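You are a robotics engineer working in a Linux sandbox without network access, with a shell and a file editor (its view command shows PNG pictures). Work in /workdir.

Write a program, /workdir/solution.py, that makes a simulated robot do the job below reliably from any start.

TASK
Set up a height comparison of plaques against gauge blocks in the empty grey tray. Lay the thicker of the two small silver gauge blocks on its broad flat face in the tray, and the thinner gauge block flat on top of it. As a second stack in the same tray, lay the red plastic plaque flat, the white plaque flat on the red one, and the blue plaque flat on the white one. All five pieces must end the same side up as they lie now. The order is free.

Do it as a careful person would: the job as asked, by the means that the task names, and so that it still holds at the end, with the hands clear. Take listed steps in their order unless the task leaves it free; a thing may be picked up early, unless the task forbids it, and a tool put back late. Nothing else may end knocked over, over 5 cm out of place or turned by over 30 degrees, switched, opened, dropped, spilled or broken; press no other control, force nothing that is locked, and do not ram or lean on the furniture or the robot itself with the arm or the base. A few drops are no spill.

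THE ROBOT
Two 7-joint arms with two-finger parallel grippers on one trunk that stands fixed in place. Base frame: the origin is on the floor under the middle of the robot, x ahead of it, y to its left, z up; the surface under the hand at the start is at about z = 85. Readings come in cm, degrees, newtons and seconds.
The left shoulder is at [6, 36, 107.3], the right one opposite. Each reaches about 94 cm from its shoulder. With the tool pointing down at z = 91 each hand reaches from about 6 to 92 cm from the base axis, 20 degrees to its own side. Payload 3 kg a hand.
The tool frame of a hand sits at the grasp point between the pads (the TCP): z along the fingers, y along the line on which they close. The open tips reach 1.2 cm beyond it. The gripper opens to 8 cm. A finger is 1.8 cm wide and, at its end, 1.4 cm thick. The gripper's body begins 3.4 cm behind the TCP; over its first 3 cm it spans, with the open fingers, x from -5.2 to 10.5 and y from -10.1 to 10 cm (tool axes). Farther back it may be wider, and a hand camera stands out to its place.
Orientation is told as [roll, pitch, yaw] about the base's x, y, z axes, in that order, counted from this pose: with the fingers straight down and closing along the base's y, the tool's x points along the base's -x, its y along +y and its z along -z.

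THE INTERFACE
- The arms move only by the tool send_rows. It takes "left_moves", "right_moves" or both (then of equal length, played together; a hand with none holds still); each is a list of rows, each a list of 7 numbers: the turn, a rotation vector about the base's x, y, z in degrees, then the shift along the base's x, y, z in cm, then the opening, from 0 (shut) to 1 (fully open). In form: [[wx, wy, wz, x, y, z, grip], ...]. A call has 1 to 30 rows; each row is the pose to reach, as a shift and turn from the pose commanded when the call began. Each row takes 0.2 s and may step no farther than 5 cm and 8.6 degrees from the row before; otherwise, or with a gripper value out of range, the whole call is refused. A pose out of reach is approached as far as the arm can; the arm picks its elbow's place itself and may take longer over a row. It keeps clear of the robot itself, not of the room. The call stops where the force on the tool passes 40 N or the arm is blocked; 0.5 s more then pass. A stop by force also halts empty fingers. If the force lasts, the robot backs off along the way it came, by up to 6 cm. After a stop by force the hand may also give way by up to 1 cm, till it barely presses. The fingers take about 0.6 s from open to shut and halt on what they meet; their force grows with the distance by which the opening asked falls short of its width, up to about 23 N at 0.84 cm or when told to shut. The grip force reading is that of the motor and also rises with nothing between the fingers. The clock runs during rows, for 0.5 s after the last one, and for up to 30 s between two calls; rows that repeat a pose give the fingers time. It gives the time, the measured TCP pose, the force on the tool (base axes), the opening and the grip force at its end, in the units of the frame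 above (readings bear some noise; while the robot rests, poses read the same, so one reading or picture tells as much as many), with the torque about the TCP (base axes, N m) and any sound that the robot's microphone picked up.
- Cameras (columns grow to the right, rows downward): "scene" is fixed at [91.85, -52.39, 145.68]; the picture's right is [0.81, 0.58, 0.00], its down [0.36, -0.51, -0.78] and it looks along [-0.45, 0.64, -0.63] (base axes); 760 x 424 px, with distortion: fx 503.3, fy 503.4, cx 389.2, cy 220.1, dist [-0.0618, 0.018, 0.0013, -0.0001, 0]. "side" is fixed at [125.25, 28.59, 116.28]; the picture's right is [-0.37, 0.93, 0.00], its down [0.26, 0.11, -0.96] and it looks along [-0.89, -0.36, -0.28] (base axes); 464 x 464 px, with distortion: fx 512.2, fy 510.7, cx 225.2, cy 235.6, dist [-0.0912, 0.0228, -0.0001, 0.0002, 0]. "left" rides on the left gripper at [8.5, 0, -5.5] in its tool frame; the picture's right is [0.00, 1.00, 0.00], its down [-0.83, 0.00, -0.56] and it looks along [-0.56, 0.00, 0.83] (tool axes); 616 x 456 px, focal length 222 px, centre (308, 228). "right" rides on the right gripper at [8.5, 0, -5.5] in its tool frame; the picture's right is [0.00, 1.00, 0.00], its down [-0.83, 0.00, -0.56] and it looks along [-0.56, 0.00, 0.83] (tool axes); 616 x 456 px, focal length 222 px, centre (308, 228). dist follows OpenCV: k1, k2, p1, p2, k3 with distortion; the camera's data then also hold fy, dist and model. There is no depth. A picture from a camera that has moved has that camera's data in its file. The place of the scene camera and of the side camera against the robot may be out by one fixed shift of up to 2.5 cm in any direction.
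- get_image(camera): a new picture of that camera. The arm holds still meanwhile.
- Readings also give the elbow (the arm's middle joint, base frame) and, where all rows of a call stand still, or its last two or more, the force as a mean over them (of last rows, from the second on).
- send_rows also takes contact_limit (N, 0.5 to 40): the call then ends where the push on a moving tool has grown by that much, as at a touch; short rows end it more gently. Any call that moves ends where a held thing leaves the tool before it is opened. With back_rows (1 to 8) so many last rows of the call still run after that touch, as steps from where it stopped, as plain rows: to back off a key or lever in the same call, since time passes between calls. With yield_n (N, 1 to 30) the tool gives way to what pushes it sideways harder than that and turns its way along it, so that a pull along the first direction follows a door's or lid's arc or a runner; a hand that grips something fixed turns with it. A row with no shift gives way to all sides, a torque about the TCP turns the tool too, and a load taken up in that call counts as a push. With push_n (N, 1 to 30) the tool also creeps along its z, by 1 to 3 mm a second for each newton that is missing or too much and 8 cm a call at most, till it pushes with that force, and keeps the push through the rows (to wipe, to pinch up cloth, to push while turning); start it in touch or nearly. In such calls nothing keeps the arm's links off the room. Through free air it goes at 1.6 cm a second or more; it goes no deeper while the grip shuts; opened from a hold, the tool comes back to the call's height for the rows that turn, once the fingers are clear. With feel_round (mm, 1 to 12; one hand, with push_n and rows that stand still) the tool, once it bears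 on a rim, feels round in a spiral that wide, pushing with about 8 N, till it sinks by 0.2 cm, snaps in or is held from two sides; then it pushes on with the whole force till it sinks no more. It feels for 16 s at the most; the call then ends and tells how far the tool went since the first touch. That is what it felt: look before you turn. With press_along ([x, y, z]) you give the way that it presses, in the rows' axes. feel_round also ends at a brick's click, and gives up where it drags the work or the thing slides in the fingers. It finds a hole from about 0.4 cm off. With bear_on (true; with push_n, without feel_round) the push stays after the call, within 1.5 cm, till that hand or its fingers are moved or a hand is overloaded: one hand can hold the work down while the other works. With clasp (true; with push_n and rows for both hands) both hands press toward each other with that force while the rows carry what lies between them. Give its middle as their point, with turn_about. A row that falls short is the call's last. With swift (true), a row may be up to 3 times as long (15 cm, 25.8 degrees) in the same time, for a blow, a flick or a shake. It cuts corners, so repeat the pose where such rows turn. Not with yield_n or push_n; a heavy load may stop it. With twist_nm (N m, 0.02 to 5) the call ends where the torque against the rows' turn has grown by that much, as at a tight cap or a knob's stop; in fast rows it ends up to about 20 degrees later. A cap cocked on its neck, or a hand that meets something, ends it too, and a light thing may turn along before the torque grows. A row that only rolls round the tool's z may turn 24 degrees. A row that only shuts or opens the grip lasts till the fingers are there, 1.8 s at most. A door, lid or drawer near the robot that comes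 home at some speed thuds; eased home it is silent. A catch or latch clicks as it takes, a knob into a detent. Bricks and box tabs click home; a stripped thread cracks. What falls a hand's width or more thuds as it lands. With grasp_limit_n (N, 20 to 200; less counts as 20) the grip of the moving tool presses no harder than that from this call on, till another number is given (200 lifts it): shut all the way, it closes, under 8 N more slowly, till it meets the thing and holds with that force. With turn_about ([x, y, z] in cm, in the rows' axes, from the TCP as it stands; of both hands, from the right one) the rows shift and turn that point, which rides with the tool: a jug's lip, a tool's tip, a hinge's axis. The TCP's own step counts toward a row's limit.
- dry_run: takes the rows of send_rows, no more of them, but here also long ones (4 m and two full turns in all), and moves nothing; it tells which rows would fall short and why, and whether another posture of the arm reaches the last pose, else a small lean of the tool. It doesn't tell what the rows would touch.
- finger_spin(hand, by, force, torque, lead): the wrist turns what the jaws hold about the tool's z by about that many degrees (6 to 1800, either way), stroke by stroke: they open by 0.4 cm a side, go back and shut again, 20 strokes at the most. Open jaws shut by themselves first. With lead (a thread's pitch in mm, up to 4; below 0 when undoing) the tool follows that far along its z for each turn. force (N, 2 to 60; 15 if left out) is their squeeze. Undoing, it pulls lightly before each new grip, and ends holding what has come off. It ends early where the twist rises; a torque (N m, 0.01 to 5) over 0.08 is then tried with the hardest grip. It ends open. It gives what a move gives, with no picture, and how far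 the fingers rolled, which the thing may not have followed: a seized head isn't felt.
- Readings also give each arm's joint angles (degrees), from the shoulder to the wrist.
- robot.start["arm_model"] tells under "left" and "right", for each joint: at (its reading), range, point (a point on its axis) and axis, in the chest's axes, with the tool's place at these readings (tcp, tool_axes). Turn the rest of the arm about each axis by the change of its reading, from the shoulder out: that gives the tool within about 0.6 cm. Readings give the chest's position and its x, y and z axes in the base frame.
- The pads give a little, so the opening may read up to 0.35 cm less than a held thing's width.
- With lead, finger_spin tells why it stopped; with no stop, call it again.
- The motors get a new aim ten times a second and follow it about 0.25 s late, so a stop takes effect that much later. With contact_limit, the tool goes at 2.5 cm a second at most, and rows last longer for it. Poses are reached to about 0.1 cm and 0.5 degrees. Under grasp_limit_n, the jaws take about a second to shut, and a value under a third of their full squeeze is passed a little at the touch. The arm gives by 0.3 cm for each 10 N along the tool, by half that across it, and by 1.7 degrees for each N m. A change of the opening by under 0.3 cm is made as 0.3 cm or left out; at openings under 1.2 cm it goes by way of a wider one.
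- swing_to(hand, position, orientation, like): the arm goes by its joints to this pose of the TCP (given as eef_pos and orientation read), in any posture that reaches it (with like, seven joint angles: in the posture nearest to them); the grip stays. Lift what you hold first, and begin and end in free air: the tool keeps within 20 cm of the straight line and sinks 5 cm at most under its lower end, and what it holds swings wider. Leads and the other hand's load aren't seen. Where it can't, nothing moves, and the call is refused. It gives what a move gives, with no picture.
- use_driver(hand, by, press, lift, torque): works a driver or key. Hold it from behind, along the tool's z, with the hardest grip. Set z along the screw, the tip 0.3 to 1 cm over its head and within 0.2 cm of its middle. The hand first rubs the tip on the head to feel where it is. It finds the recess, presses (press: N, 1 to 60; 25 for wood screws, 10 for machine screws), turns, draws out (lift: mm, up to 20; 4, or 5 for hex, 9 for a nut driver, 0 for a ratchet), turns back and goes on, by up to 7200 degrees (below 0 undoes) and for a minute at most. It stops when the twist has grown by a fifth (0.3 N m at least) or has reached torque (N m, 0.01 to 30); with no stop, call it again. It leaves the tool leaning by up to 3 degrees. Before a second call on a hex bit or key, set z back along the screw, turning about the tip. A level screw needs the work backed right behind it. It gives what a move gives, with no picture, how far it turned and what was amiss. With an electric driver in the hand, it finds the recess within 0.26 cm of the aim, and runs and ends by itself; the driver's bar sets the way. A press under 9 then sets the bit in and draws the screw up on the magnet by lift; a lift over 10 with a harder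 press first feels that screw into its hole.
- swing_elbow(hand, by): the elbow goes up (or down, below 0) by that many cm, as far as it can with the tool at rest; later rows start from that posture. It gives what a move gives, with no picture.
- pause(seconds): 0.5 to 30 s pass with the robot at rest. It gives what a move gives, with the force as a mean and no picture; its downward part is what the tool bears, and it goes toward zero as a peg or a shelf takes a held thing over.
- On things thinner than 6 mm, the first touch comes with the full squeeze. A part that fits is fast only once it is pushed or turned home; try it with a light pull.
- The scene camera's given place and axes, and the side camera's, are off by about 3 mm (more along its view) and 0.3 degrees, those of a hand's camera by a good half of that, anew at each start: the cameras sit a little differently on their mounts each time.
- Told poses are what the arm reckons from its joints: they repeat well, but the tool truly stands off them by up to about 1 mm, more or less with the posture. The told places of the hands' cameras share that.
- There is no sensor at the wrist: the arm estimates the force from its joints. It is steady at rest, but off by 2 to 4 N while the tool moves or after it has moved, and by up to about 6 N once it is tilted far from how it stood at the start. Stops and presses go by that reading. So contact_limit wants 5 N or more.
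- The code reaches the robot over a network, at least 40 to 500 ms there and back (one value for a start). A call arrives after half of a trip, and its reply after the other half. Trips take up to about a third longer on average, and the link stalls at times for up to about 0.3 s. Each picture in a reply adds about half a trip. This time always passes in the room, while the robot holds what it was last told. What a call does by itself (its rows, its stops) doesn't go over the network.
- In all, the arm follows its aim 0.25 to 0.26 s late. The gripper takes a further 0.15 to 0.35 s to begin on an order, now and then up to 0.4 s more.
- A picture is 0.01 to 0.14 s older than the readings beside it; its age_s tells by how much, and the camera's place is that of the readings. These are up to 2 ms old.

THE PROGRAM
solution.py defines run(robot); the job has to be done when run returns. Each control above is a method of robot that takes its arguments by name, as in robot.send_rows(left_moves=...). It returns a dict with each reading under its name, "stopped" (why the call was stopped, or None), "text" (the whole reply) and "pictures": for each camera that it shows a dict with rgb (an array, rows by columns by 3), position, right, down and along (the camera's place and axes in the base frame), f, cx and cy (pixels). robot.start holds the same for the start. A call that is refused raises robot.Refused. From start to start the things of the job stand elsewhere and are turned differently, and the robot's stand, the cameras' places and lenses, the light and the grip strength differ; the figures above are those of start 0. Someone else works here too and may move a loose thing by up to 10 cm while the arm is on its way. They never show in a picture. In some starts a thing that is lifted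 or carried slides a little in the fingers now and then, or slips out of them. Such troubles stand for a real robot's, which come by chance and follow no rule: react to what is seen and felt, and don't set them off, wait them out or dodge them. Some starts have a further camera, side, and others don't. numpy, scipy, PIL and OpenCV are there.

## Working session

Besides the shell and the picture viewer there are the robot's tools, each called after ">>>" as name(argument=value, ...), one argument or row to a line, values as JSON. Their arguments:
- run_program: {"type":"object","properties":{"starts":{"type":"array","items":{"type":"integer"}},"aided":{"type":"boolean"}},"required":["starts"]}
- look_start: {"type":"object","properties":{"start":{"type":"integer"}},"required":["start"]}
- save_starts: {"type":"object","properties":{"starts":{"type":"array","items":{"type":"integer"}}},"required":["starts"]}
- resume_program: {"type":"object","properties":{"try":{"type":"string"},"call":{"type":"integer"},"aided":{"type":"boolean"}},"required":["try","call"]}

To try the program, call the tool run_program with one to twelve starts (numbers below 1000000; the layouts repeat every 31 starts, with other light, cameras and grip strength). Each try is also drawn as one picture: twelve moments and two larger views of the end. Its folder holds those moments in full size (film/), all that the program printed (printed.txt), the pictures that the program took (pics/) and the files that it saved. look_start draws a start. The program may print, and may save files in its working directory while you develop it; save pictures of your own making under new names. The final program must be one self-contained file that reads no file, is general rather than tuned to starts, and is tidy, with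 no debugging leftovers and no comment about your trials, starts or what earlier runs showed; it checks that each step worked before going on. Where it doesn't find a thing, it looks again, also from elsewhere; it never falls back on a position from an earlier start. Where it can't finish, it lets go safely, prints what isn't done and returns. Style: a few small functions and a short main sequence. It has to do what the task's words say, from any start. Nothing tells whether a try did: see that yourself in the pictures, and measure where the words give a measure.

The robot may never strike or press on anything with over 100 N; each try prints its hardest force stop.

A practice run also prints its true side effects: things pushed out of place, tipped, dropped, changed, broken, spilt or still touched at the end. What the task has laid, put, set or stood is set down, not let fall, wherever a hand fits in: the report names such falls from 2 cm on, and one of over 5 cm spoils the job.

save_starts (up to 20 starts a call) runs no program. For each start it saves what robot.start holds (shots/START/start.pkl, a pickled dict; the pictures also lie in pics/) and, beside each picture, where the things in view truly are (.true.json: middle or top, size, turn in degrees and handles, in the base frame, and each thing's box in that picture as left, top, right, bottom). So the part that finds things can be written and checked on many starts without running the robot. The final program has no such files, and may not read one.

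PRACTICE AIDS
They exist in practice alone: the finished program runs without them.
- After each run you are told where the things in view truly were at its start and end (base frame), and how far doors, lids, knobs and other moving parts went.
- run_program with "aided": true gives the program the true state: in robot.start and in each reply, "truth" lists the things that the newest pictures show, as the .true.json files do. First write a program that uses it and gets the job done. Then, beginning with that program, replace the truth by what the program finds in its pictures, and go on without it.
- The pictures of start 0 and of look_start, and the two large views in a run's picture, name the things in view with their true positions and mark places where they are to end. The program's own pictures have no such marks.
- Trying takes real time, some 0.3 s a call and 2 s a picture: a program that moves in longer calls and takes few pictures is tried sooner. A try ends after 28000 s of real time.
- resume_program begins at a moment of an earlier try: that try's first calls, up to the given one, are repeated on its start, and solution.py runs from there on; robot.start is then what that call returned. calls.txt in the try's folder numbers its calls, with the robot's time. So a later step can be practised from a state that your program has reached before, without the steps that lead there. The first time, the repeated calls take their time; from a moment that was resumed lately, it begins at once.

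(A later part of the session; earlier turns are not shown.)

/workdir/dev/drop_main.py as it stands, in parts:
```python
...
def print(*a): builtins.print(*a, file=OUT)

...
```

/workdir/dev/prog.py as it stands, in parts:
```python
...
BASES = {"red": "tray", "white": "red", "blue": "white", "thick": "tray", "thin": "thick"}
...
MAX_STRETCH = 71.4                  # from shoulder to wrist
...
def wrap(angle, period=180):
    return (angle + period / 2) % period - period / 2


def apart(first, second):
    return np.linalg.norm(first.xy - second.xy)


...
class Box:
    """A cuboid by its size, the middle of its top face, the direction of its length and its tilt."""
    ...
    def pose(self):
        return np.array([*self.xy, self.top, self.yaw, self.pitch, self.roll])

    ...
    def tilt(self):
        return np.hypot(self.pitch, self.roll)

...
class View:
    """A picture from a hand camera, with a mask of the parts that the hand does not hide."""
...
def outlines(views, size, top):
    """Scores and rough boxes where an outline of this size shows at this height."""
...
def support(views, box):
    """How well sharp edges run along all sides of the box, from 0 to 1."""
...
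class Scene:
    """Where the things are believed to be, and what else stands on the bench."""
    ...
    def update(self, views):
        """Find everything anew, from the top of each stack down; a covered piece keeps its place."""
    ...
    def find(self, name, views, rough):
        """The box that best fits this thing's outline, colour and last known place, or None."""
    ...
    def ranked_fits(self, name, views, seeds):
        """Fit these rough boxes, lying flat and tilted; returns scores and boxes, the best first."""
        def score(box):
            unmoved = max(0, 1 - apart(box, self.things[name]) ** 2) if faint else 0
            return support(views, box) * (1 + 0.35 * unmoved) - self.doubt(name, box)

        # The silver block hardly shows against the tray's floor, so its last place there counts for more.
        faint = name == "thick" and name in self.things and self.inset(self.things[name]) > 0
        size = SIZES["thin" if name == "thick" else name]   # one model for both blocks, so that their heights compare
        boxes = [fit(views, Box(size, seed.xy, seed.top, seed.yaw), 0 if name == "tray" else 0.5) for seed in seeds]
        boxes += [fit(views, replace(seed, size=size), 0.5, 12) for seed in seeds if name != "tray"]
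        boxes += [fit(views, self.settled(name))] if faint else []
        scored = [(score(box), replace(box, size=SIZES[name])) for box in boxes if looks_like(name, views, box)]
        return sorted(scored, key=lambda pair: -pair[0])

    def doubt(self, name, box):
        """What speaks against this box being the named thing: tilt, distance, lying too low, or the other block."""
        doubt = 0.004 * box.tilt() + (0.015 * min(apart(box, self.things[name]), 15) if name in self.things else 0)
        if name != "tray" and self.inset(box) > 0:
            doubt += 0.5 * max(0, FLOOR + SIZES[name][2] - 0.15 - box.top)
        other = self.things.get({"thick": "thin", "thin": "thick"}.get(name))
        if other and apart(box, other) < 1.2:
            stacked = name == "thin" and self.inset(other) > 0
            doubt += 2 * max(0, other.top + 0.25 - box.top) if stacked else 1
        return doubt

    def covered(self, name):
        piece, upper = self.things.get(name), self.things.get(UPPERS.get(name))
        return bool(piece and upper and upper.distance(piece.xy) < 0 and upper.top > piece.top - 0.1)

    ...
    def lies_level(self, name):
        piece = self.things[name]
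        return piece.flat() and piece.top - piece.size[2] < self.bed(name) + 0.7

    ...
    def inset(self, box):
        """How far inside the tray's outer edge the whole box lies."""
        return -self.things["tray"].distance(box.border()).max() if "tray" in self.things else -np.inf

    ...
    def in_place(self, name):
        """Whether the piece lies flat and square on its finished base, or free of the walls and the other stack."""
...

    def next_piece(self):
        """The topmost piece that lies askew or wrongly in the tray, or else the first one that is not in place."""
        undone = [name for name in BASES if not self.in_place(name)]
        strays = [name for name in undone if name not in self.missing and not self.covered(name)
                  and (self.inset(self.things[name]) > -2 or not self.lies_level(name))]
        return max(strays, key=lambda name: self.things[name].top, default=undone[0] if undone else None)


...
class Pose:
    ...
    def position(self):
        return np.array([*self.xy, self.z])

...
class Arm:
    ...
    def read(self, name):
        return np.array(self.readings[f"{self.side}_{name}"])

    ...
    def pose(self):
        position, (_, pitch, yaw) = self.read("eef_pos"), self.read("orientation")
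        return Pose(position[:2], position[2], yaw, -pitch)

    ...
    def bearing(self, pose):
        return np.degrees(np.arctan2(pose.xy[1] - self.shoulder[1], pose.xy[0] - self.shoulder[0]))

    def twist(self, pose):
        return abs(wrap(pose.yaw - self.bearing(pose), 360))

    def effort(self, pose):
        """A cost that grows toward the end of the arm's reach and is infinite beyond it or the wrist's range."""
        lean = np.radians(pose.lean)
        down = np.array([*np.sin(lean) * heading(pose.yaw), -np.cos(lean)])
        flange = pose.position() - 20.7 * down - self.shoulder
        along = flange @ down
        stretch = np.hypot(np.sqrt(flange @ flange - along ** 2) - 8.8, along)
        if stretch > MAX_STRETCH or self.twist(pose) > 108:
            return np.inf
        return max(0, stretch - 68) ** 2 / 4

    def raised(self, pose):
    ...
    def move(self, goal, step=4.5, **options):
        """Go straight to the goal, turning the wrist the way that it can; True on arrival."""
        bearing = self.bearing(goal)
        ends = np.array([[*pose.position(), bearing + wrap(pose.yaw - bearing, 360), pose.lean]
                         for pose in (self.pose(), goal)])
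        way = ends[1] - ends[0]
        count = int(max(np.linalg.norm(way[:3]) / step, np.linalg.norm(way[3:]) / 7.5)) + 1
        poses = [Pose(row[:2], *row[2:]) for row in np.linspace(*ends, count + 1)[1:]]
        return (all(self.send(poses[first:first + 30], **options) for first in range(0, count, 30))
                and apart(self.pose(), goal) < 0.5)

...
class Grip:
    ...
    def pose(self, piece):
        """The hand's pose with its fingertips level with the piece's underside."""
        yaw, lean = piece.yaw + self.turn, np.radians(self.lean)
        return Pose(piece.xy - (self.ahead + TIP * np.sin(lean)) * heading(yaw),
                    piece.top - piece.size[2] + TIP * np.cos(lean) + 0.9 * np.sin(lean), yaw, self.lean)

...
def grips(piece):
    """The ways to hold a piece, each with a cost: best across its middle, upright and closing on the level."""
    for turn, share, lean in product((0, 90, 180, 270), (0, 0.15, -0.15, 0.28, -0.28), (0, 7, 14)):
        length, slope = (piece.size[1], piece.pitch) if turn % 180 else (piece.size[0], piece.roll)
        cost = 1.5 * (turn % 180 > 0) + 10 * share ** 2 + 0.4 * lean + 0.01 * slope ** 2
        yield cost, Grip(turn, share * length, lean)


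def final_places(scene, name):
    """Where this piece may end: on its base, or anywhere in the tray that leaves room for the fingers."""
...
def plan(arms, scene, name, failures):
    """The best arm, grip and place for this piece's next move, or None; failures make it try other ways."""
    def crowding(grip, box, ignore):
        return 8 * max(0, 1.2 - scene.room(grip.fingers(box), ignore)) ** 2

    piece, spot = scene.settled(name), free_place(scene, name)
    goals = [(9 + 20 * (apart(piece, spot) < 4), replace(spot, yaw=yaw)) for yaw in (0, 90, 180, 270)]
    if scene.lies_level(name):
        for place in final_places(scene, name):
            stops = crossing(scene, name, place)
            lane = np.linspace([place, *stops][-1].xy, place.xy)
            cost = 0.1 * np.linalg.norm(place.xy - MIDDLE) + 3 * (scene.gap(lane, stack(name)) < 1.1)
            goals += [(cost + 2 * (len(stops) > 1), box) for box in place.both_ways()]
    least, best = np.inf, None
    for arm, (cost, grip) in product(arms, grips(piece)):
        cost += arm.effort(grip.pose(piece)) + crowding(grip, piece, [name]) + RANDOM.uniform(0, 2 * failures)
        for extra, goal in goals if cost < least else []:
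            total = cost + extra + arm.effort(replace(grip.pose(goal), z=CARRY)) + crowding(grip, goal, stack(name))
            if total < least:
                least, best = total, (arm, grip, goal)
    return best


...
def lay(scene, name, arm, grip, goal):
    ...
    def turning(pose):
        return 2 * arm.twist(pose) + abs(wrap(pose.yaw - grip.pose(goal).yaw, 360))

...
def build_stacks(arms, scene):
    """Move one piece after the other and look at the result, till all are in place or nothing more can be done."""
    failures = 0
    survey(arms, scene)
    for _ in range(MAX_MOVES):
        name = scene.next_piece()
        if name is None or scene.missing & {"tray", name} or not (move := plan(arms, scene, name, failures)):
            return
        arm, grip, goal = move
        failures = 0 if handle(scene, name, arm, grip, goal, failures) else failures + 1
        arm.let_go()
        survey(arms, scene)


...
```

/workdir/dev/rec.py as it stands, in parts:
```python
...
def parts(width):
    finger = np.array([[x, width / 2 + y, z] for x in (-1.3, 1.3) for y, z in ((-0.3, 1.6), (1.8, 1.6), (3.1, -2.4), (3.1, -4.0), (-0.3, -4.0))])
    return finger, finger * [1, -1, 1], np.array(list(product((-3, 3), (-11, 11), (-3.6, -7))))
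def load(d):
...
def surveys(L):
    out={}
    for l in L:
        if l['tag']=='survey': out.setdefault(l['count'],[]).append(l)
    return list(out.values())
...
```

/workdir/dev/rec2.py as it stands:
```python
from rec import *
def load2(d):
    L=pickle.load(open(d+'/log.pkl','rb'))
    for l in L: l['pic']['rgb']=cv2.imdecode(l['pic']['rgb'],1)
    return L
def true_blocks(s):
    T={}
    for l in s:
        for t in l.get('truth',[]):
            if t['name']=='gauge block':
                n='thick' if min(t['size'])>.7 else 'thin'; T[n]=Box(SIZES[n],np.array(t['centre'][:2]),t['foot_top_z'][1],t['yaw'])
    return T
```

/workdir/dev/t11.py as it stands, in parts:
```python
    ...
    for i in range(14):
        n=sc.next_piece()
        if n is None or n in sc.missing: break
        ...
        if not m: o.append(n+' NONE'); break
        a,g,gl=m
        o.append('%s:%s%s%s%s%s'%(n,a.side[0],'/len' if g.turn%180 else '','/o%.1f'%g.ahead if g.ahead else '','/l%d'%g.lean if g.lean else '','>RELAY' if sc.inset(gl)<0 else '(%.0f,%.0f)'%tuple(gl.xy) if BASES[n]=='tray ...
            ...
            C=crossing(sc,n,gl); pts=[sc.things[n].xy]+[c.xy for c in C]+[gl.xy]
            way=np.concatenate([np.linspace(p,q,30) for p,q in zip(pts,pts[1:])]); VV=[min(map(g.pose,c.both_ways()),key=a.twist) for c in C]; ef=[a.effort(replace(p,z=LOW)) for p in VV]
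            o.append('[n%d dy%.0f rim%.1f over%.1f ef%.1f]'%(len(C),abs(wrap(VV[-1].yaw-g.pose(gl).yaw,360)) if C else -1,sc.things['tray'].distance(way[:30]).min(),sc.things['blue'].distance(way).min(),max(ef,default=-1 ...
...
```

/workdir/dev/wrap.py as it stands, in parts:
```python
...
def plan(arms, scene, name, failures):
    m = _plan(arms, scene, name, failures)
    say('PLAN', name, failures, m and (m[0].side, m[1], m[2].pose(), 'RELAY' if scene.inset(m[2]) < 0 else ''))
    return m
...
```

View /tmp/m.png

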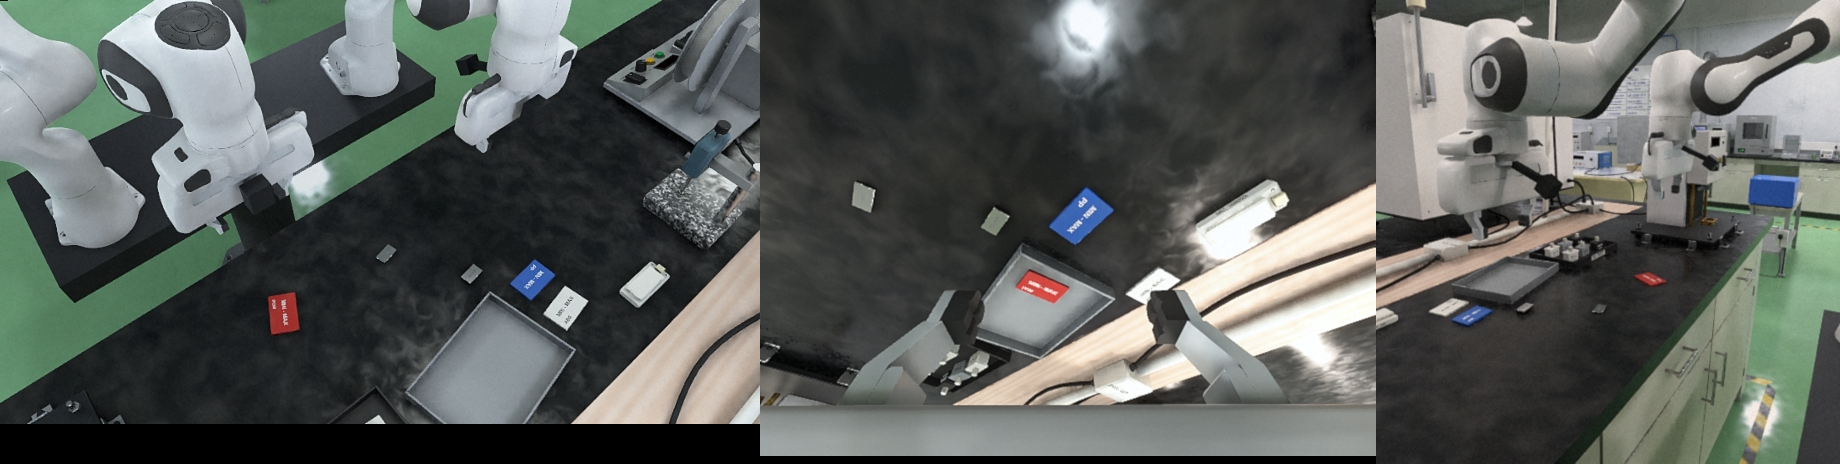

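```bash
cd /workdir/dev; cp prog.py prog_v7.py; python3 - <<'E'
s=open('prog.py').read()
def rep(a,b):
    global s
    assert s.count(a)==1,(s.count(a),a)
    s=s.replace(a,b)
# seeing
rep('''        def score(box):
            unmoved = max(0, 1 - apart(box, self.things[name]) ** 2) if faint else 0
            return support(views, box) * (1 + 0.35 * unmoved) - self.doubt(name, box)

        # The silver block hardly shows against the tray's floor, so its last place there counts for more.
        faint = name == "thick" and name in self.things and self.inset(self.things[name]) > 0
''','''        def score(box):
            # The silver block hardly shows against the tray's floor, so its last place there counts for more.
            unmoved = max(0, 1 - apart(box, self.things[name]) ** 2) if laid and name == "thick" else 0
            return support(views, box) * (1 + 0.35 * unmoved) - self.doubt(name, box)

        laid = name in self.things and name != "tray" and self.inset(self.things[name]) > 0
''')
rep('''if faint else []''','''if laid and name != "thin" else []''')
rep('''        """What speaks against this box being the named thing: tilt, distance, lying too low, or the other block."""''',
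    '''        """What speaks against this box being the named thing: tilt, distance, lying too low, or another in its place."""''')
rep('''        other = self.things.get({"thick": "thin", "thin": "thick"}.get(name))
        if other and apart(box, other) < 1.2:
            stacked = name == "thin" and self.inset(other) > 0
''','''        other = self.things.get({"thick": "thin", "thin": "thick", "white": "red", "blue": "white"}.get(name))
        if other and apart(box, other) < 1.2:
            stacked = name != "thick" and self.inset(other) > 0
''')
rep('''    def next_piece(self):
        """The topmost piece that lies askew or wrongly in the tray, or else the first one that is not in place."""
        undone = [name for name in BASES if not self.in_place(name)]
        strays = [name for name in undone if name not in self.missing and not self.covered(name)
                  and (self.inset(self.things[name]) > -2 or not self.lies_level(name))]
        return max(strays, key=lambda name: self.things[name].top, default=undone[0] if undone else None)
''','''    def to_move(self):
        """The pieces that lie askew or wrongly in the tray, from the top down, then those whose base is ready."""
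        undone = [name for name in BASES if not (self.missing & {"tray", name} or self.in_place(name))]
        strays = [name for name in undone
                  if not self.covered(name) and (self.inset(self.things[name]) > -2 or not self.lies_level(name))]
        ready = [name for name in undone if BASES[name] == "tray" or self.in_place(BASES[name])]
        return sorted(strays, key=lambda name: -self.things[name].top) + ready
''')
# moving
rep('''        return abs(wrap(pose.yaw - self.bearing(pose), 360))
''','''        """The hand's turn against the arm's direction; the wrist's range lies evenly about -45."""
        return wrap(pose.yaw - self.bearing(pose) + 45, 360) - 45
''')
rep('''        """A cost that grows toward the end of the arm's reach and is infinite beyond it or the wrist's range."""''',
    '''        """A cost that grows toward the end of the reach and with the hand turned round; infinite if out of range."""''')
rep('''        if stretch > MAX_STRETCH or self.twist(pose) > 108:
            return np.inf
        return max(0, stretch - 68) ** 2 / 4
''','''        if stretch > MAX_STRETCH or not -198 < self.twist(pose) < 108:
            return np.inf
        return max(0, stretch - 68) ** 2 / 4 + 40 * (self.twist(pose) < -108)
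''')
rep('''        bearing = self.bearing(goal)
        ends = np.array([[*pose.position(), bearing + wrap(pose.yaw - bearing, 360), pose.lean]
''','''        ends = np.array([[*pose.position(), self.bearing(pose) + self.twist(pose), pose.lean]
''')
rep('''TIP * np.cos(lean) + 0.9 * np.sin(lean), yaw''','''TIP * np.cos(lean) + 0.9 * abs(np.sin(lean)), yaw''')
rep('''    for turn, share, lean in product((0, 90, 180, 270), (0, 0.15, -0.15, 0.28, -0.28), (0, 7, 14)):
''','''    leans = 0, 7, 14, -21, -28      # the camera leaves more room for leaning backward
    for turn, share, lean in product((0, 90, 180, 270), (0, 0.15, -0.15, 0.28, -0.28), leans):
''')
rep('''0.4 * lean + 0.01''','''0.4 * abs(lean) + 0.01''')
rep('''    if scene.lies_level(name):
        for place in final_places(scene, name):''','''    # After a long struggle on top of its base, a piece is taken off first, so that the base is seen again.
    if scene.lies_level(name) and not (failures > 2 and scene.covered(BASES[name])):
        for place in final_places(scene, name):''')
rep('''"""The best arm, grip and place for this piece's next move, or None; failures make it try other ways."""''',
    '''"""The piece with the best arm, grip and place for its next move, or None; failures make it try other ways."""''')
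rep('''least, best = total, (arm, grip, goal)''','''least, best = total, (name, arm, grip, goal)''')
rep('''        return 2 * arm.twist(pose) +''','''        return 2 * abs(arm.twist(pose)) +''')
rep('''        name = scene.next_piece()
        if name is None or scene.missing & {"tray", name} or not (move := plan(arms, scene, name, failures)):
            return
        arm, grip, goal = move
''','''        moves = (plan(arms, scene, name, failures) for name in scene.to_move())
        if not (move := next(filter(None, moves), None)):
            return
        name, arm, grip, goal = move
''')
open('prog.py','w').write(s)
w=open('wrap.py').read()
w=w.replace("m and (m[0].side, m[1], m[2].pose(), 'RELAY' if scene.inset(m[2]) < 0 else '')","m and (m[1].side, m[2], m[3].pose(), 'RELAY' if scene.inset(m[3]) < 0 else '')")
open('wrap.py','w').write(w)
t=open('t11.py').read()
t=t.replace("n=sc.next_piece()","n=(sc.to_move()+[None])[0]").replace("a,g,gl=m","_,a,g,gl=m").replace("key=a.twist","key=lambda p:abs(a.twist(p))")
open('t11.py','w').write(t)
b=open('brief.sh').read().replace("lean=(\\d+)","lean=(-?\\d+)")
open('brief.sh','w').write(b)
E
awk 'length>120' prog.py; git diff --no-index --stat prog_v7.py prog.py; python3 t11.py > /tmp/new.txt; cat /tmp/new.txt | cut -c1-220
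```

```text
        """What speaks against this box being the named thing: tilt, distance, lying too low, or another in its place."""
0 1.0s  red:r(71,-6) white:l blue:l thick:r(79,-12) [n1 dy0 rim2.5 over1.7 ef0.0] thin:r [n1 dy0 rim2.5 over1.7 ef0.0] OK
1 1.4s  red:r(71,-15) white:r/o2.0 blue:r thick:r(73,-21) [n1 dy0 rim1.8 over3.9 ef0.0] thin:r [n1 dy0 rim2.4 over3.9 ef0.0] OK
2 1.2s  red:l/o1.1(79,5) white:l/o1.1 blue:l/o1.1 thick:r/o0.5(78,-6) [n1 dy0 rim2.5 over7.7 ef0.0] thin:r/o0.5 [n1 dy0 rim2.5 over7.7 ef0.0] OK
3 0.8s  red:r(76,-4) white:l/o2.0 blue:r thick:l(75,3) [n1 dy0 rim2.5 over3.2 ef0.0] thin:l [n1 dy0 rim2.5 over3.2 ef0.0] OK
4 0.9s  red:l(70,-3) white:l blue:l thick:r/o0.5(79,-7) [n1 dy0 rim2.5 over1.7 ef0.0] thin:r/o0.5 [n1 dy0 rim2.5 over1.7 ef0.0] OK
5 1.3s  red:r(79,-14) white:l>RELAY white:r blue:r thick:r(79,-23) [n1 dy0 rim2.5 over5.4 ef0.0] thin:r [n1 dy0 rim2.5 over5.4 ef0.0] OK
6 1.7s  red:r(77,-11) white:l>RELAY white:r blue:r thick:r(76,-19) [n1 dy0 rim2.5 over4.4 ef0.0] thin:r [n1 dy0 rim2.5 over4.4 ef0.0] OK
7 0.7s  red:l(71,-1) white:l blue:l thick:r(68,-9) [n1 dy0 rim2.5 over5.4 ef0.0] thin:r [n1 dy0 rim2.5 over5.4 ef0.0] OK
8 0.7s  red:l(78,8) white:l blue:l thick:r/o0.5(77,-1) [n1 dy0 rim2.5 over5.4 ef0.0] thin:r/o0.5 [n1 dy0 rim2.5 over5.4 ef0.0] OK
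9 1.0s  red:r(73,-7) white:l/o2.0 blue:l/o2.0 thick:r(73,-15) [n1 dy0 rim2.5 over4.4 ef0.0] thin:r [n1 dy0 rim2.5 over4.4 ef0.0] OK
10 1.4s  red:r(79,-13) white:l/o1.1>RELAY white:r blue:r/o2.0 thick:r/o0.5(79,-4) [n1 dy0 rim2.5 over5.4 ef0.0] thin:r/o0.5 [n1 dy0 rim2.5 over5.4 ef0.0] OK
11 1.4s  red:r(77,-6) white:l/o2.0/l7 blue:r/o1.1 thick:r(77,-13) [n1 dy0 rim2.5 over4.4 ef0.0] thin:r [n1 dy0 rim2.5 over4.4 ef0.0] OK
12 0.6s  red:l(70,3) white:l blue:l thick:r(76,-4) [n1 dy0 rim2.5 over3.2 ef0.0] thin:r [n1 dy0 rim2.5 over3.2 ef0.0] OK
13 0.7s  red:l(68,-8) white:l blue:l thick:r(68,-14) [n1 dy0 rim2.5 over3.9 ef0.0] thin:r [n1 dy0 rim2.5 over3.9 ef0.0] OK
14 0.7s  red:l(65,-5) white:l/len blue:l thick:r(66,-14) [n1 dy0 rim2.5 over6.5 ef0.0] thin:r [n1 dy0 rim2.5 over6.5 ef0.0] OK
15 1.0s  red:r(73,-4) white:l/o1.1 blue:l/o1.1 thick:r/o0.5(79,-9) [n2 dy90 rim2.5 over1.2 ef0.0] thin:r/o0.5 [n2 dy90 rim2.5 over1.2 ef0.0] OK
16 1.6s  red:r(76,-11) white:l>RELAY white:r blue:r/o1.1 thick:r(76,-19) [n1 dy0 rim2.5 over4.3 ef0.0] thin:r [n1 dy0 rim2.5 over4.3 ef0.0] OK
17 1.5s  red:r(70,-13) white:r/o1.1 blue:l/o2.0 thick:r(70,-20) [n1 dy0 rim2.5 over3.9 ef0.0] thin:r [n1 dy0 rim2.5 over3.9 ef0.0] OK
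18 0.7s  red:l(66,-5) white:l blue:l thick:l(66,-11) [n1 dy0 rim2.5 over3.9 ef0.0] thin:l [n1 dy0 rim2.5 over3.9 ef0.0] OK
19 0.8s  red:r(74,-5) white:l/o1.1 blue:l/o1.1 thick:r/len(76,-12) [n1 dy180 rim2.5 over4.3 ef0.0] thin:r [n1 dy0 rim2.5 over4.3 ef0.0] OK
20 1.3s  red:l/o2.0(81,4) white:l/o1.1/l7 blue:l/o2.0 thick:r/o1.0(81,-8) [n1 dy0 rim2.5 over6.4 ef0.0] thin:r/o1.0 [n1 dy0 rim2.5 over9.9 ef0.0] OK
21 0.9s  red:r(73,-10) white:l/o1.1/l7 blue:r thick:r(79,-17) [n1 dy0 rim2.5 over1.7 ef0.0] thin:r [n1 dy0 rim2.5 over1.7 ef0.0] OK
22 1.2s  red:r(79,-10) white:l/o1.1>RELAY white:r blue:r/len/o1.3 thick:r(78,-19) [n1 dy0 rim2.5 over5.5 ef0.0] thin:r [n1 dy0 rim2.5 over5.5 ef0.0] OK
23 0.6s  red:l(70,3) white:l blue:l thick:l(70,-5) [n1 dy0 rim2.5 over4.3 ef0.0] thin:l [n1 dy0 rim2.5 over4.3 ef0.0] OK
24 1.1s  red:r(73,-15) white:r blue:r thick:r(72,-23) [n1 dy0 rim2.5 over4.3 ef0.0] thin:r [n1 dy0 rim2.5 over4.3 ef0.0] OK
25 0.8s  red:l(70,-4) white:l blue:l thick:r(76,-11) [n1 dy0 rim2.5 over1.7 ef0.0] thin:r [n1 dy0 rim2.5 over1.7 ef0.0] OK
26 0.8s  red:l(70,-5) white:l blue:l thick:r(70,-13) [n1 dy0 rim2.5 over4.4 ef0.0] thin:r [n1 dy0 rim2.5 over4.4 ef0.0] OK
27 1.0s  red:l/o2.0(80,5) white:l/o2.0 blue:l/o2.0 thick:r/o0.5(79,-7) [n1 dy0 rim2.5 over7.8 ef0.0] thin:r/o0.5 [n1 dy0 rim2.5 over9.9 ef0.0] OK
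28 1.4s  red:r(74,-11) white:l>RELAY white:r blue:r thick:r(74,-19) [n1 dy0 rim2.5 over4.4 ef0.0] thin:r [n1 dy0 rim2.5 over4.4 ef0.0] OK
29 0.8s  red:l(73,-1) white:l blue:l thick:l(74,7) [n1 dy0 rim2.5 over4.3 ef0.0] thin:l [n1 dy0 rim2.5 over4.3 ef0.0] OK
30 1.1s  red:r(79,-13) white:r/o2.0/l7 blue:r thick:r(79,-21) [n1 dy0 rim2.5 over4.4 ef0.0] thin:r [n1 dy0 rim2.5 over4.4 ef0.0] OKbash: git: command not found
```

```bash
cd /workdir/dev; python3 - <<'E'
s=open('prog.py').read()
s=s.replace('''"""What speaks against this box being the named thing: tilt, distance, lying too low, or another in its place."""''','''"""What speaks against this box being the named thing: tilt, distance, lying too low, or another piece."""''')
open('prog.py','w').write(s)
E
awk 'length>120' prog.py; cat prog.py wrap.py > ../solution.py
```

```text
(no output)
```

>>> resume_program(
  try="020_start2314",
  call=83,
  aided=true,
)

```text
start 2314: the program ran to its end; ended at 530 s after 187 calls; force stops 0; side effects: none; picture: runs/021_start2314/film.png
truly, at the start (base frame, cm): gauge block middle [68.9, 8.7, 85.5], turned 98.0 degrees; tested sample tray top [83.4, -1.3, 85.4], turned 101.0 degrees; gauge block middle [56.3, 0.3, 85.2], turned 103.0 degrees; test plaque middle [54.6, -19.9, 85.2], turned -28.0 degrees; test plaque middle [83.2, 16.4, 85.2], turned 99.0 degrees; test plaque middle [76.1, 16.2, 85.2], turned -85.0 degrees; thickness gauge zero button middle [80.1, 48.4, 97.6], slid to -0.0 (shut 0.0, open 0.3); thickness gauge spindle middle [82.0, 50.0, 100.7], slid to -0.0 (shut 0.0, open 3.5); thickness gauge on button middle [80.1, 51.6, 97.6], slid to -0.0 (shut 0.0, open 0.3); white door switch plunger middle [79.0, -20.9, 88.7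], slid to -0.0 (shut 0.0, open 0.8); grey door switch plunger middle [79.1, -26.6, 88.7], slid to -0.0 (shut 0.0, open 0.8); door switch middle [79.0, -20.9, 86.7], turned -95.0 degrees; door switch middle [79.1, -26.6, 86.7], turned -85.0 degrees; black door switch plunger middle [78.4, -33.2, 88.7], slid to -0.0 (shut 0.0, open 0.8); lamp module middle [89.0, 30.0, 86.1], turned -90.0 degrees; thickness gauge middle [85.0, 50.0, 93.7], turned -90.0 degrees
truly, at the end (base frame, cm): gauge block middle [81.8, -8.5, 85.9], turned 12.0 degrees; tested sample tray top [83.4, -1.3, 85.4], turned 100.0 degrees; gauge block middle [82.0, -8.4, 86.6], turned 11.0 degrees; test plaque middle [80.9, 3.7, 85.6], turned 12.0 degrees; test plaque middle [80.7, 3.5, 86.1], turned -168.0 degrees; test plaque middle [80.7, 3.4, 86.6], turned 12.0 degrees; life tester preset dial middle [53.9, -66.2, 108.5], turned to 0.0 degrees (shut 0.0, open 120.0); abrader power switch middle [58.2, 67.6, 91.1], turned to -7.0 degrees (shut -7.0, open 7.0); life tester ram middle [59.1, -72.0, 101.2], slid to -0.0 (shut 0.0, open 6.0)
truly, parts that move: thickness gauge zero button slides from 0 (shut) to 3 (open) mm: -0 at the start, -0 to -0 on the way, -0 at the end; thickness gauge spindle slides from 0 (shut) to 35 (open) mm: -0 at the start, -0 to -0 on the way, -0 at the end; thickness gauge on button slides from 0 (shut) to 3 (open) mm: -0 at the start, -0 to -0 on the way, -0 at the end; white door switch plunger slides from 0 (shut) to 8 (open) mm: -0 at the start, -0 to -0 on the way, -0 at the end; grey door switch plunger slides from 0 (shut) to 8 (open) mm: -0 at the start, -0 to -0 on the way, -0 at the end; black door switch plunger slides from 0 (shut) to 8 (open) mm: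 -0 at the start, -0 to -0 on the way, -0 at the end; second white door switch plunger slides from 0 (shut) to 8 (open) mm: -0 at the start, -0 to -0 on the way, -0 at the end; second grey door switch plunger slides from 0 (shut) to 8 (open) mm: -0 at the start, -0 to -0 on the way, -0 at the end
Both stacks are in place.
```

```bash
cd /workdir/dev; ./brief.sh ../runs/021_start2314; grep -E "PLAN|REACH|STOP|lay" ../runs/021_start2314/log.txt | cut -c1-200; grep -n "" ../runs/020_start2829/calls.txt | awk '$2>440 && $2<490' | head -40
```

```text
== ../runs/021_start2314
176.5 white f0 left t90 a-1.3 l-28 RELAY: near s0.54/0.39 low -0.02 w6.89 low -0.02
247.5 white f0 left t0 a2.0 l7 : near s0.49/0.10 low -0.03 w4.4 low -0.06
319.4 blue f0 left t180 a2.0 l7 : near s0.73/0.22 low -0.05 w4.4 low -0.07
390.0 thick f0 right t0 a1.0 l0 : near s0.70/0.18 low 0.05 w1.94 low 0.01
459.2 thin f0 right t0 a1.0 l0 : near s0.73/0.20 low 0.01 w1.89 low 0.03
 176.5 PLAN white 0 ('left', Grip(turn=90, ahead=-1.2600000000000002, lean=-28), array([ 54. ,  10. ,  85.5, 180. ,   0. ,   0. ]), 'RELAY')
 214.8   lay True [ 54.02   9.89  85.5  180.     0.     0.  ]
 247.5 PLAN white 0 ('left', Grip(turn=0, ahead=1.9600000000000002, lean=7), array([80.98,  3.63, 86.4 , 11.76,  0.  ,  0.  ]), '')
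 285.3   lay True [80.99  3.6  86.4  11.76  0.    0.  ]
 319.4 PLAN blue 0 ('left', Grip(turn=180, ahead=1.9600000000000002, lean=7), array([ 80.89,   3.45,  86.9 , 191.74,   0.  ,   0.  ]), '')
 354.9   lay True [ 80.93   3.48  86.9  191.74   0.     0.  ]
 390.0 PLAN thick 0 ('right', Grip(turn=0, ahead=0.9800000000000001, lean=0), array([ 81.58,  -8.53,  86.4 , 370.79,   0.  ,   0.  ]), '')
 424.2   lay True [ 81.61  -8.59  86.4  370.79   0.     0.  ]
 459.2 PLAN thin 0 ('right', Grip(turn=0, ahead=0.9800000000000001, lean=0), array([81.89, -8.42, 86.9 , 10.59,  0.  ,  0.  ]), '')
 495.0   lay True [81.87 -8.37 86.9  10.59  0.    0.  ]
216:216 443.2 s send_rows
217:217 446.4 s send_rows
218:218 449.1 s send_rows
219:219 450.2 s send_rows
220:220 451.4 s send_rows
221:221 455.0 s send_rows
222:222 455.9 s swing_elbow
223:223 459.2 s send_rows
224:224 459.3 s get_image
225:225 462.6 s send_rows
226:226 462.8 s get_image
227:227 464.6 s send_rows
228:228 464.8 s get_image
229:229 467.1 s send_rows
230:230 467.2 s get_image
231:231 469.3 s send_rows
232:232 470.6 s swing_elbow
233:233 473.1 s send_rows
234:234 473.3 s get_image
235:235 476.6 s send_rows
236:236 476.8 s get_image
237:237 478.5 s send_rows
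238:238 478.6 s get_image
239:239 480.1 s send_rows
240:240 480.3 s get_image
241:241 482.4 s send_rows
242:242 483.7 s swing_elbow
```

View /workdir/runs/021_start2314/film.png

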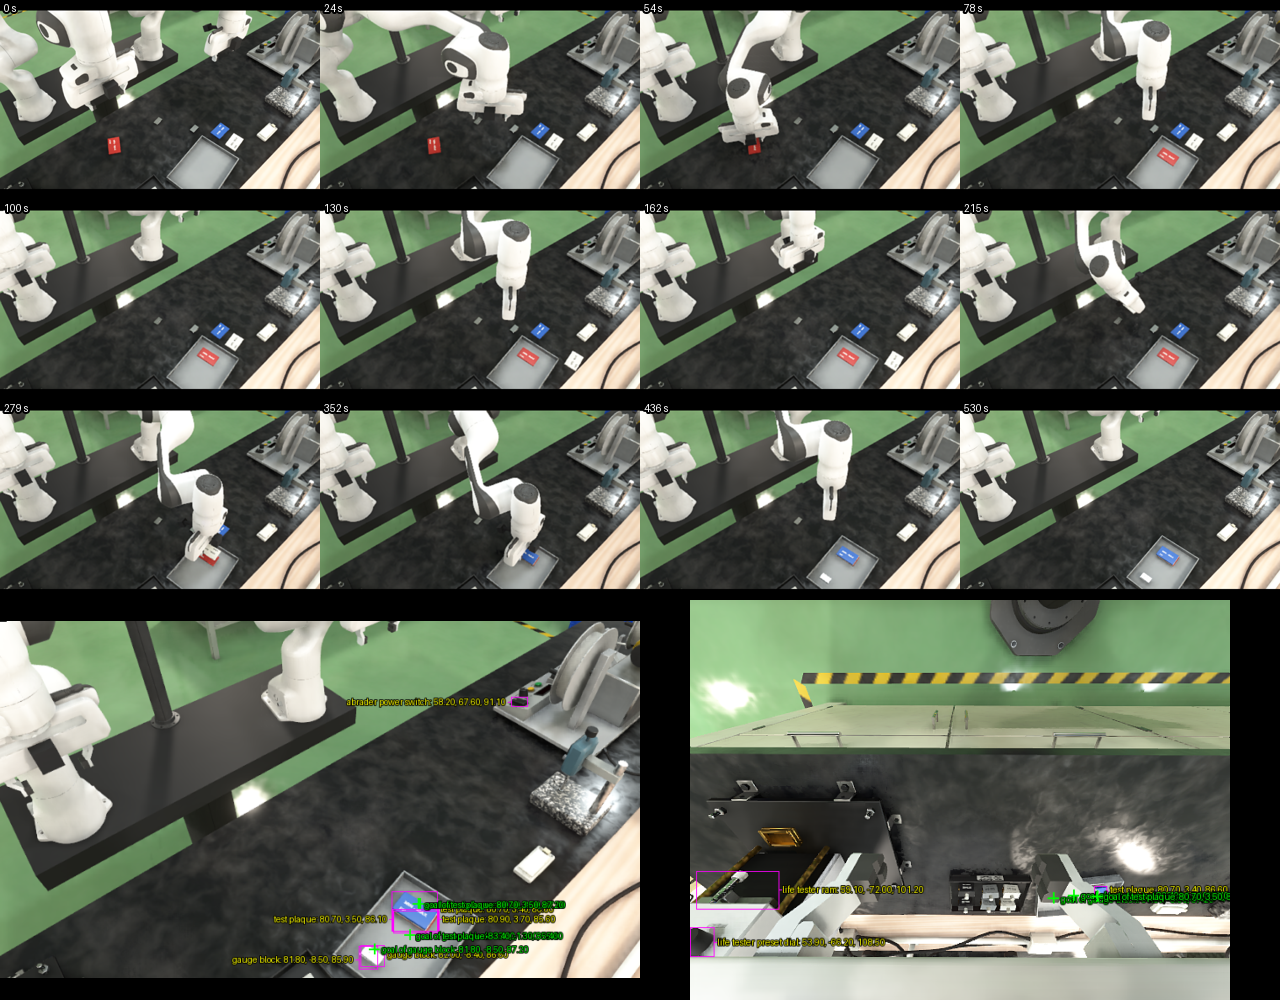

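```bash
cd /workdir/dev; cat bench.py; cat replay.py | head -50
```

```text
import importlib,sys,os,pickle,glob,time
import numpy as np, cv2
cv2.setNumThreads(1)
from multiprocessing import Pool
P=importlib.import_module(os.environ.get('MOD','prog'))
from rec2 import load2,surveys,parts
from scipy.spatial.transform import Rotation
def mkview(l):
    R=Rotation.from_euler('xyz',l['ori'],degrees=True).as_matrix()@np.diag([-1,1,-1])
    return P.View(l['pic'],[p@R.T+l['tcp'] for p in parts(l['width'])])
_out=P.outlines
def job(d):
    res=[]; os.makedirs('/tmp/cache',exist_ok=True)
    for s in surveys(load2(d)):
        if len(s)!=8 or s[0].get('belief') is None: continue
        T={}
        for l in s:
            for t in l.get('truth',[]):
                if t['name']=='gauge block': T['thick' if min(t['size'])>.7 else 'thin']=t
        B={k:P.Box(**v) for k,v in s[0]['belief'].items()}
        if len(T)<2 or 'tray' not in B or not {'thick','thin'}<=set(B): continue
        if all(B['tray'].distance(np.array(t['centre'][:2]))>2.5 for t in T.values()) and not os.environ.get('ALL'): continue
        if np.linalg.norm(B['thick'].xy-T['thick']['centre'][:2])>np.linalg.norm(B['thick'].xy-T['thin']['centre'][:2])+1.5 and np.linalg.norm(B['thin'].xy-T['thin']['centre'][:2])>1.5: continue
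        if (d.endswith('016_start0') and s[0]['count']>=6) or (d.endswith('016_start8') and s[0]['count']>=9): continue
        key='/tmp/cache/%s_%d'%(os.path.basename(d),s[0]['count'])
        def outlines(views,size,top):
            f=key+'_%.1f_%.1f.pkl'%(size[0],top)
            if not os.path.exists(f): pickle.dump([(a,b.__dict__) for a,b in _out(views,size,top)],open(f,'wb'))
            return [(a,P.Box(**b)) for a,b in pickle.load(open(f,'rb'))]
        P.outlines=outlines
        V=[mkview(l) for l in s]
        for rep in range(int(os.environ.get('REP',1))):
            sc=P.Scene(); sc.things={k:P.Box(**v) for k,v in s[0]['belief'].items()}
            got={}; _bf=sc.best_fit
            def bf(name,*a,**k):
                r=_bf(name,*a,**k); got.setdefault(name,r[0]); return r
            sc.best_fit=bf; sc.update(V)
            stacked=np.linalg.norm(np.subtract(T['thick']['centre'],T['thin']['centre'])[:2])<1.0
            for n,t in T.items():
                b=sc.things[n]; c=np.array(t['centre'][:2]); tilt=min(t['tilt'],180-t['tilt'])
                if n=='thick' and stacked and sc.covered(n) or tilt>60: continue
                dist=B['tray'].distance(c)
                kind='lean' if tilt>5 else 'bench' if dist>1 else 'rim' if t['foot_top_z'][0]>87 else 'stack' if stacked else 'onplaq' if t['foot_top_z'][0]>85.6 else 'tray'
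                mid=b.pose()[:3]-b.rotation().apply([0,0,b.size[2]/2])
                res.append(dict(id='%s:%d:%s'%(os.path.basename(d),s[0]['count']+1,n),kind=kind,missing=n in sc.missing,e=np.linalg.norm(mid[:2]-c),dz=mid[2]-t['centre'][2],a=abs(P.wrap(b.yaw-t['yaw'])),dt=abs(b.tilt()-tilt),tilt=tilt,s=got.get(n,0),level=sc.lies_level(n)))
    return res
if __name__=='__main__':
    ds=[d for a in sys.argv[1:] for d in sorted(glob.glob('../runs/'+a+'*')) if os.path.exists(d+'/log.pkl')]
    t0=time.time(); R=sum(Pool(2).map(job,ds,1),[])
    for kind in ('bench','tray','stack','onplaq','rim','lean'):
        r=[x for x in R if x['kind']==kind]
        if not r: continue
        bad=[x for x in r if x['missing'] or x['e']>.45 or x['a']>7 or x['dt']>(14 if kind=='lean' else 10.9) or (kind in('bench','tray','stack') and not x['level'])]
        print(kind,len(r),'bad',len(bad),'e50/95 %.2f %.2f'%tuple(np.percentile([x['e'] for x in r],[50,95])),'s0/5/50 %.2f %.2f %.2f'%tuple(np.percentile([x['s'] for x in r],[0,5,50])),'dt95 %.0f'%np.percentile([x['dt'] for x in r],95))
        for x in bad[:int(os.environ.get('SHOW',8))]: print('    ',x['id'],'MISSING' if x['missing'] else '','e%.2f dz%.2f a%.0f dt%.0f/%d s%.2f'%(x['e'],x['dz'],x['a'],x['dt'],x['tilt'],x['s']))
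    print('%.0fs'%(time.time()-t0))
import importlib,sys,os,glob,json,pickle
import numpy as np, cv2
P=importlib.import_module(os.environ.get('MOD','prog'))
from rec2 import parts
np.set_printoptions(precision=2,suppress=True,linewidth=200)
CAM=np.array([[0,1,0],[-0.8284,0,-0.5601],[-0.5601,0,0.8284]])
def view(f,width=8.0):
    j=json.load(open(f[:-4]+'.json')); j['rgb']=cv2.imread(f)[...,::-1]
    R=np.array([j['right'],j['down'],j['along']]).T@CAM   # tool axes as columns
    tcp=np.array(j['position'])-R@[8.5,0,-5.5]
    v=P.View(j,[p@R.T+tcp for p in parts(width)]); v.tcp=tcp; v.file=f; v.R=R; return v
def groups(d):
    out=[];cur=[]
    for f in sorted(glob.glob(d+'/pics/*.png'),key=lambda f:int(os.path.basename(f).split('_')[0])):
        if os.path.basename(f).startswith('000'): continue
        v=view(f)
        if v.tcp[2]<95: out.append(('near',v))
        else:
            cur.append(v)
            if len(cur)==8: out.append(('survey',cur)); cur=[]
    return out
if __name__=='__main__':
    sc=P.Scene()
    for kind,v in groups(sys.argv[1]):
        if kind=='near': print('near',os.path.basename(v.file),v.tcp,'yaw %.0f'%np.degrees(np.arctan2(-v.R[1,0],-v.R[0,0]))); continue
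        sc.update(v); print('SURVEY',os.path.basename(v[0].file),sc.missing or '')
        for n in sys.argv[2:]:
            b=sc.things[n]; print('    ',n,b.pose(),'covered' if sc.covered(n) else 's%.2f'%P.support(v,b),'IN' if n!='tray' and sc.in_place(n) else '')
```

```bash
cd /workdir/dev; cat > bench3.py <<'E'
import importlib,sys,os,pickle,glob,time
import numpy as np, cv2
cv2.setNumThreads(1)
from multiprocessing import Pool
from rec2 import load2,surveys,parts
from scipy.spatial.transform import Rotation
MODS=[importlib.import_module(m) for m in os.environ.get('MODS','prog_v7,prog').split(',')]
def mkview(P,l):
    R=Rotation.from_euler('xyz',l['ori'],degrees=True).as_matrix()@np.diag([-1,1,-1])
    return P.View(l['pic'],[p@R.T+l['tcp'] for p in parts(l['width'])])
def job(d):
    res=[]; os.makedirs('/tmp/cache',exist_ok=True)
    for s in surveys(load2(d)):
        if len(s)!=8 or not s[0].get('belief'): continue
        T={}
        for l in s:
            for t in l.get('truth',[]):
                if t['name']=='test plaque': T[tuple(t['centre'])]=t
        for P in MODS:
            sc=P.Scene(); sc.things={k:P.Box(**v) for k,v in s[0]['belief'].items()}
            if 'tray' not in sc.things: continue
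            names=[n for n in ('blue','white','red') if n in sc.things and sc.inset(sc.things[n])>-3 and not sc.covered(n)]
            if not names: continue
            V=[mkview(P,l) for l in s]; rough=[]
            key='/tmp/cache/%s_%d'%(os.path.basename(d),s[0]['count'])
            for top in 85+np.arange(.5,3,.7):
                f=key+'_%.1f_%.1f.pkl'%(7,top)
                if not os.path.exists(f): pickle.dump([(a,b.__dict__) for a,b in P.outlines(V,P.PLAQUE,top)],open(f,'wb'))
                rough+=[(a,P.Box(**b)) for a,b in pickle.load(open(f,'rb'))]
            for n in names:
                b=sc.find(n,V,rough); r=dict(mod=P.__name__,id='%s:%d:%s'%(os.path.basename(d),s[0]['count']+1,n),n=n,missing=b is None)
                if b is not None:
                    near=[t for t in T.values() if np.linalg.norm(b.xy-t['centre'][:2])<1.2]
                    t=max(near,key=lambda t:t['centre'][2]) if near else min(T.values(),key=lambda t:np.linalg.norm(b.xy-t['centre'][:2]))
                    r.update(e=np.linalg.norm(b.xy-t['centre'][:2]),dz=b.top-t['centre'][2]-.28,a=abs(P.wrap(b.yaw-t['yaw'])),dt=abs(b.tilt()-t['tilt']),tilt=t['tilt'])
                res.append(r)
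    return res
if __name__=='__main__':
    ds=[d for a in sys.argv[1:] for d in sorted(glob.glob('../runs/'+a+'*')) if os.path.exists(d+'/log.pkl')]
    t0=time.time(); R=sum(Pool(2).map(job,ds,1),[])
    for P in MODS:
      for n in ('red','white','blue'):
        r=[x for x in R if x['mod']==P.__name__ and x['n']==n]; f=[x for x in r if not x['missing']]
        print(P.__name__,n,len(r),'e50/95/100 %.2f %.2f %.2f'%tuple(np.percentile([x['e'] for x in f],[50,95,100])),'dz0/5/50/100 %.2f %.2f %.2f %.2f'%tuple(np.percentile([x['dz'] for x in f],[0,5,50,100])))
        for x in r:
            if x['missing']: print('    ',x['id'],'MISSING')
            elif x['e']>.45 or abs(x['dz'])>.65 or x['a']>5 or x['dt']>8: print('    ',x['id'],'e%.2f dz%.2f a%.0f dt%.0f/%d'%(x['e'],x['dz'],x['a'],x['dt'],x['tilt']))
    print('%.0fs'%(time.time()-t0))
E
timeout 570 python3 bench3.py 014 017 020
```

```text
prog_v7 red 72 e50/95/100 0.12 0.32 0.36 dz0/5/50/100 -0.44 -0.33 -0.08 0.40
     014_start34:9:red MISSING
     014_start34:10:red MISSING
     014_start34:12:red MISSING
     014_start34:15:red MISSING
     014_start34:16:red MISSING
     014_start34:20:red MISSING
     014_start34:21:red MISSING
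     014_start34:22:red MISSING
     014_start34:23:red MISSING
     014_start34:24:red MISSING
     014_start34:25:red MISSING
     014_start34:26:red MISSING
     014_start34:27:red MISSING
     014_start34:28:red MISSING
     014_start34:29:red MISSING
     014_start34:30:red MISSING
     014_start34:31:red MISSING
prog_v7 white 60 e50/95/100 0.11 0.31 22.13 dz0/5/50/100 -0.46 -0.37 -0.14 1.75
     020_start2211:7:white MISSING
     020_start2211:9:white MISSING
     020_start2211:11:white e22.13 dz1.75 a87 dt4/0
prog_v7 blue 108 e50/95/100 0.14 0.33 0.47 dz0/5/50/100 -0.91 -0.43 -0.08 0.26
     020_start2211:6:blue e0.47 dz-0.90 a0 dt0/0
     020_start2211:8:blue e0.47 dz-0.90 a0 dt0/0
     020_start2211:10:blue e0.46 dz-0.91 a0 dt0/0
prog red 72 e50/95/100 0.17 0.34 0.92 dz0/5/50/100 -0.40 -0.15 0.02 0.41
     014_start34:9:red MISSING
     014_start34:10:red MISSING
     014_start34:12:red e0.92 dz-0.12 a5 dt16/0
     014_start34:15:red MISSING
     014_start34:16:red MISSING
     014_start34:20:red MISSING
     014_start34:21:red MISSING
     014_start34:22:red MISSING
     014_start34:23:red MISSING
     014_start34:24:red MISSING
     014_start34:25:red MISSING
     014_start34:26:red MISSING
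     014_start34:27:red MISSING
     014_start34:28:red MISSING
     014_start34:29:red MISSING
     014_start34:30:red MISSING
     014_start34:31:red MISSING
     014_start34:39:red e0.28 dz0.00 a5 dt7/0
prog white 60 e50/95/100 0.12 0.28 22.13 dz0/5/50/100 -0.48 -0.33 -0.08 1.75
     014_start34:10:white e0.28 dz-0.36 a1 dt9/7
     020_start2211:7:white MISSING
     020_start2211:9:white MISSING
     020_start2211:11:white e22.13 dz1.75 a87 dt4/0
prog blue 108 e50/95/100 0.14 0.31 0.42 dz0/5/50/100 -0.42 -0.34 0.01 0.25
388s
```

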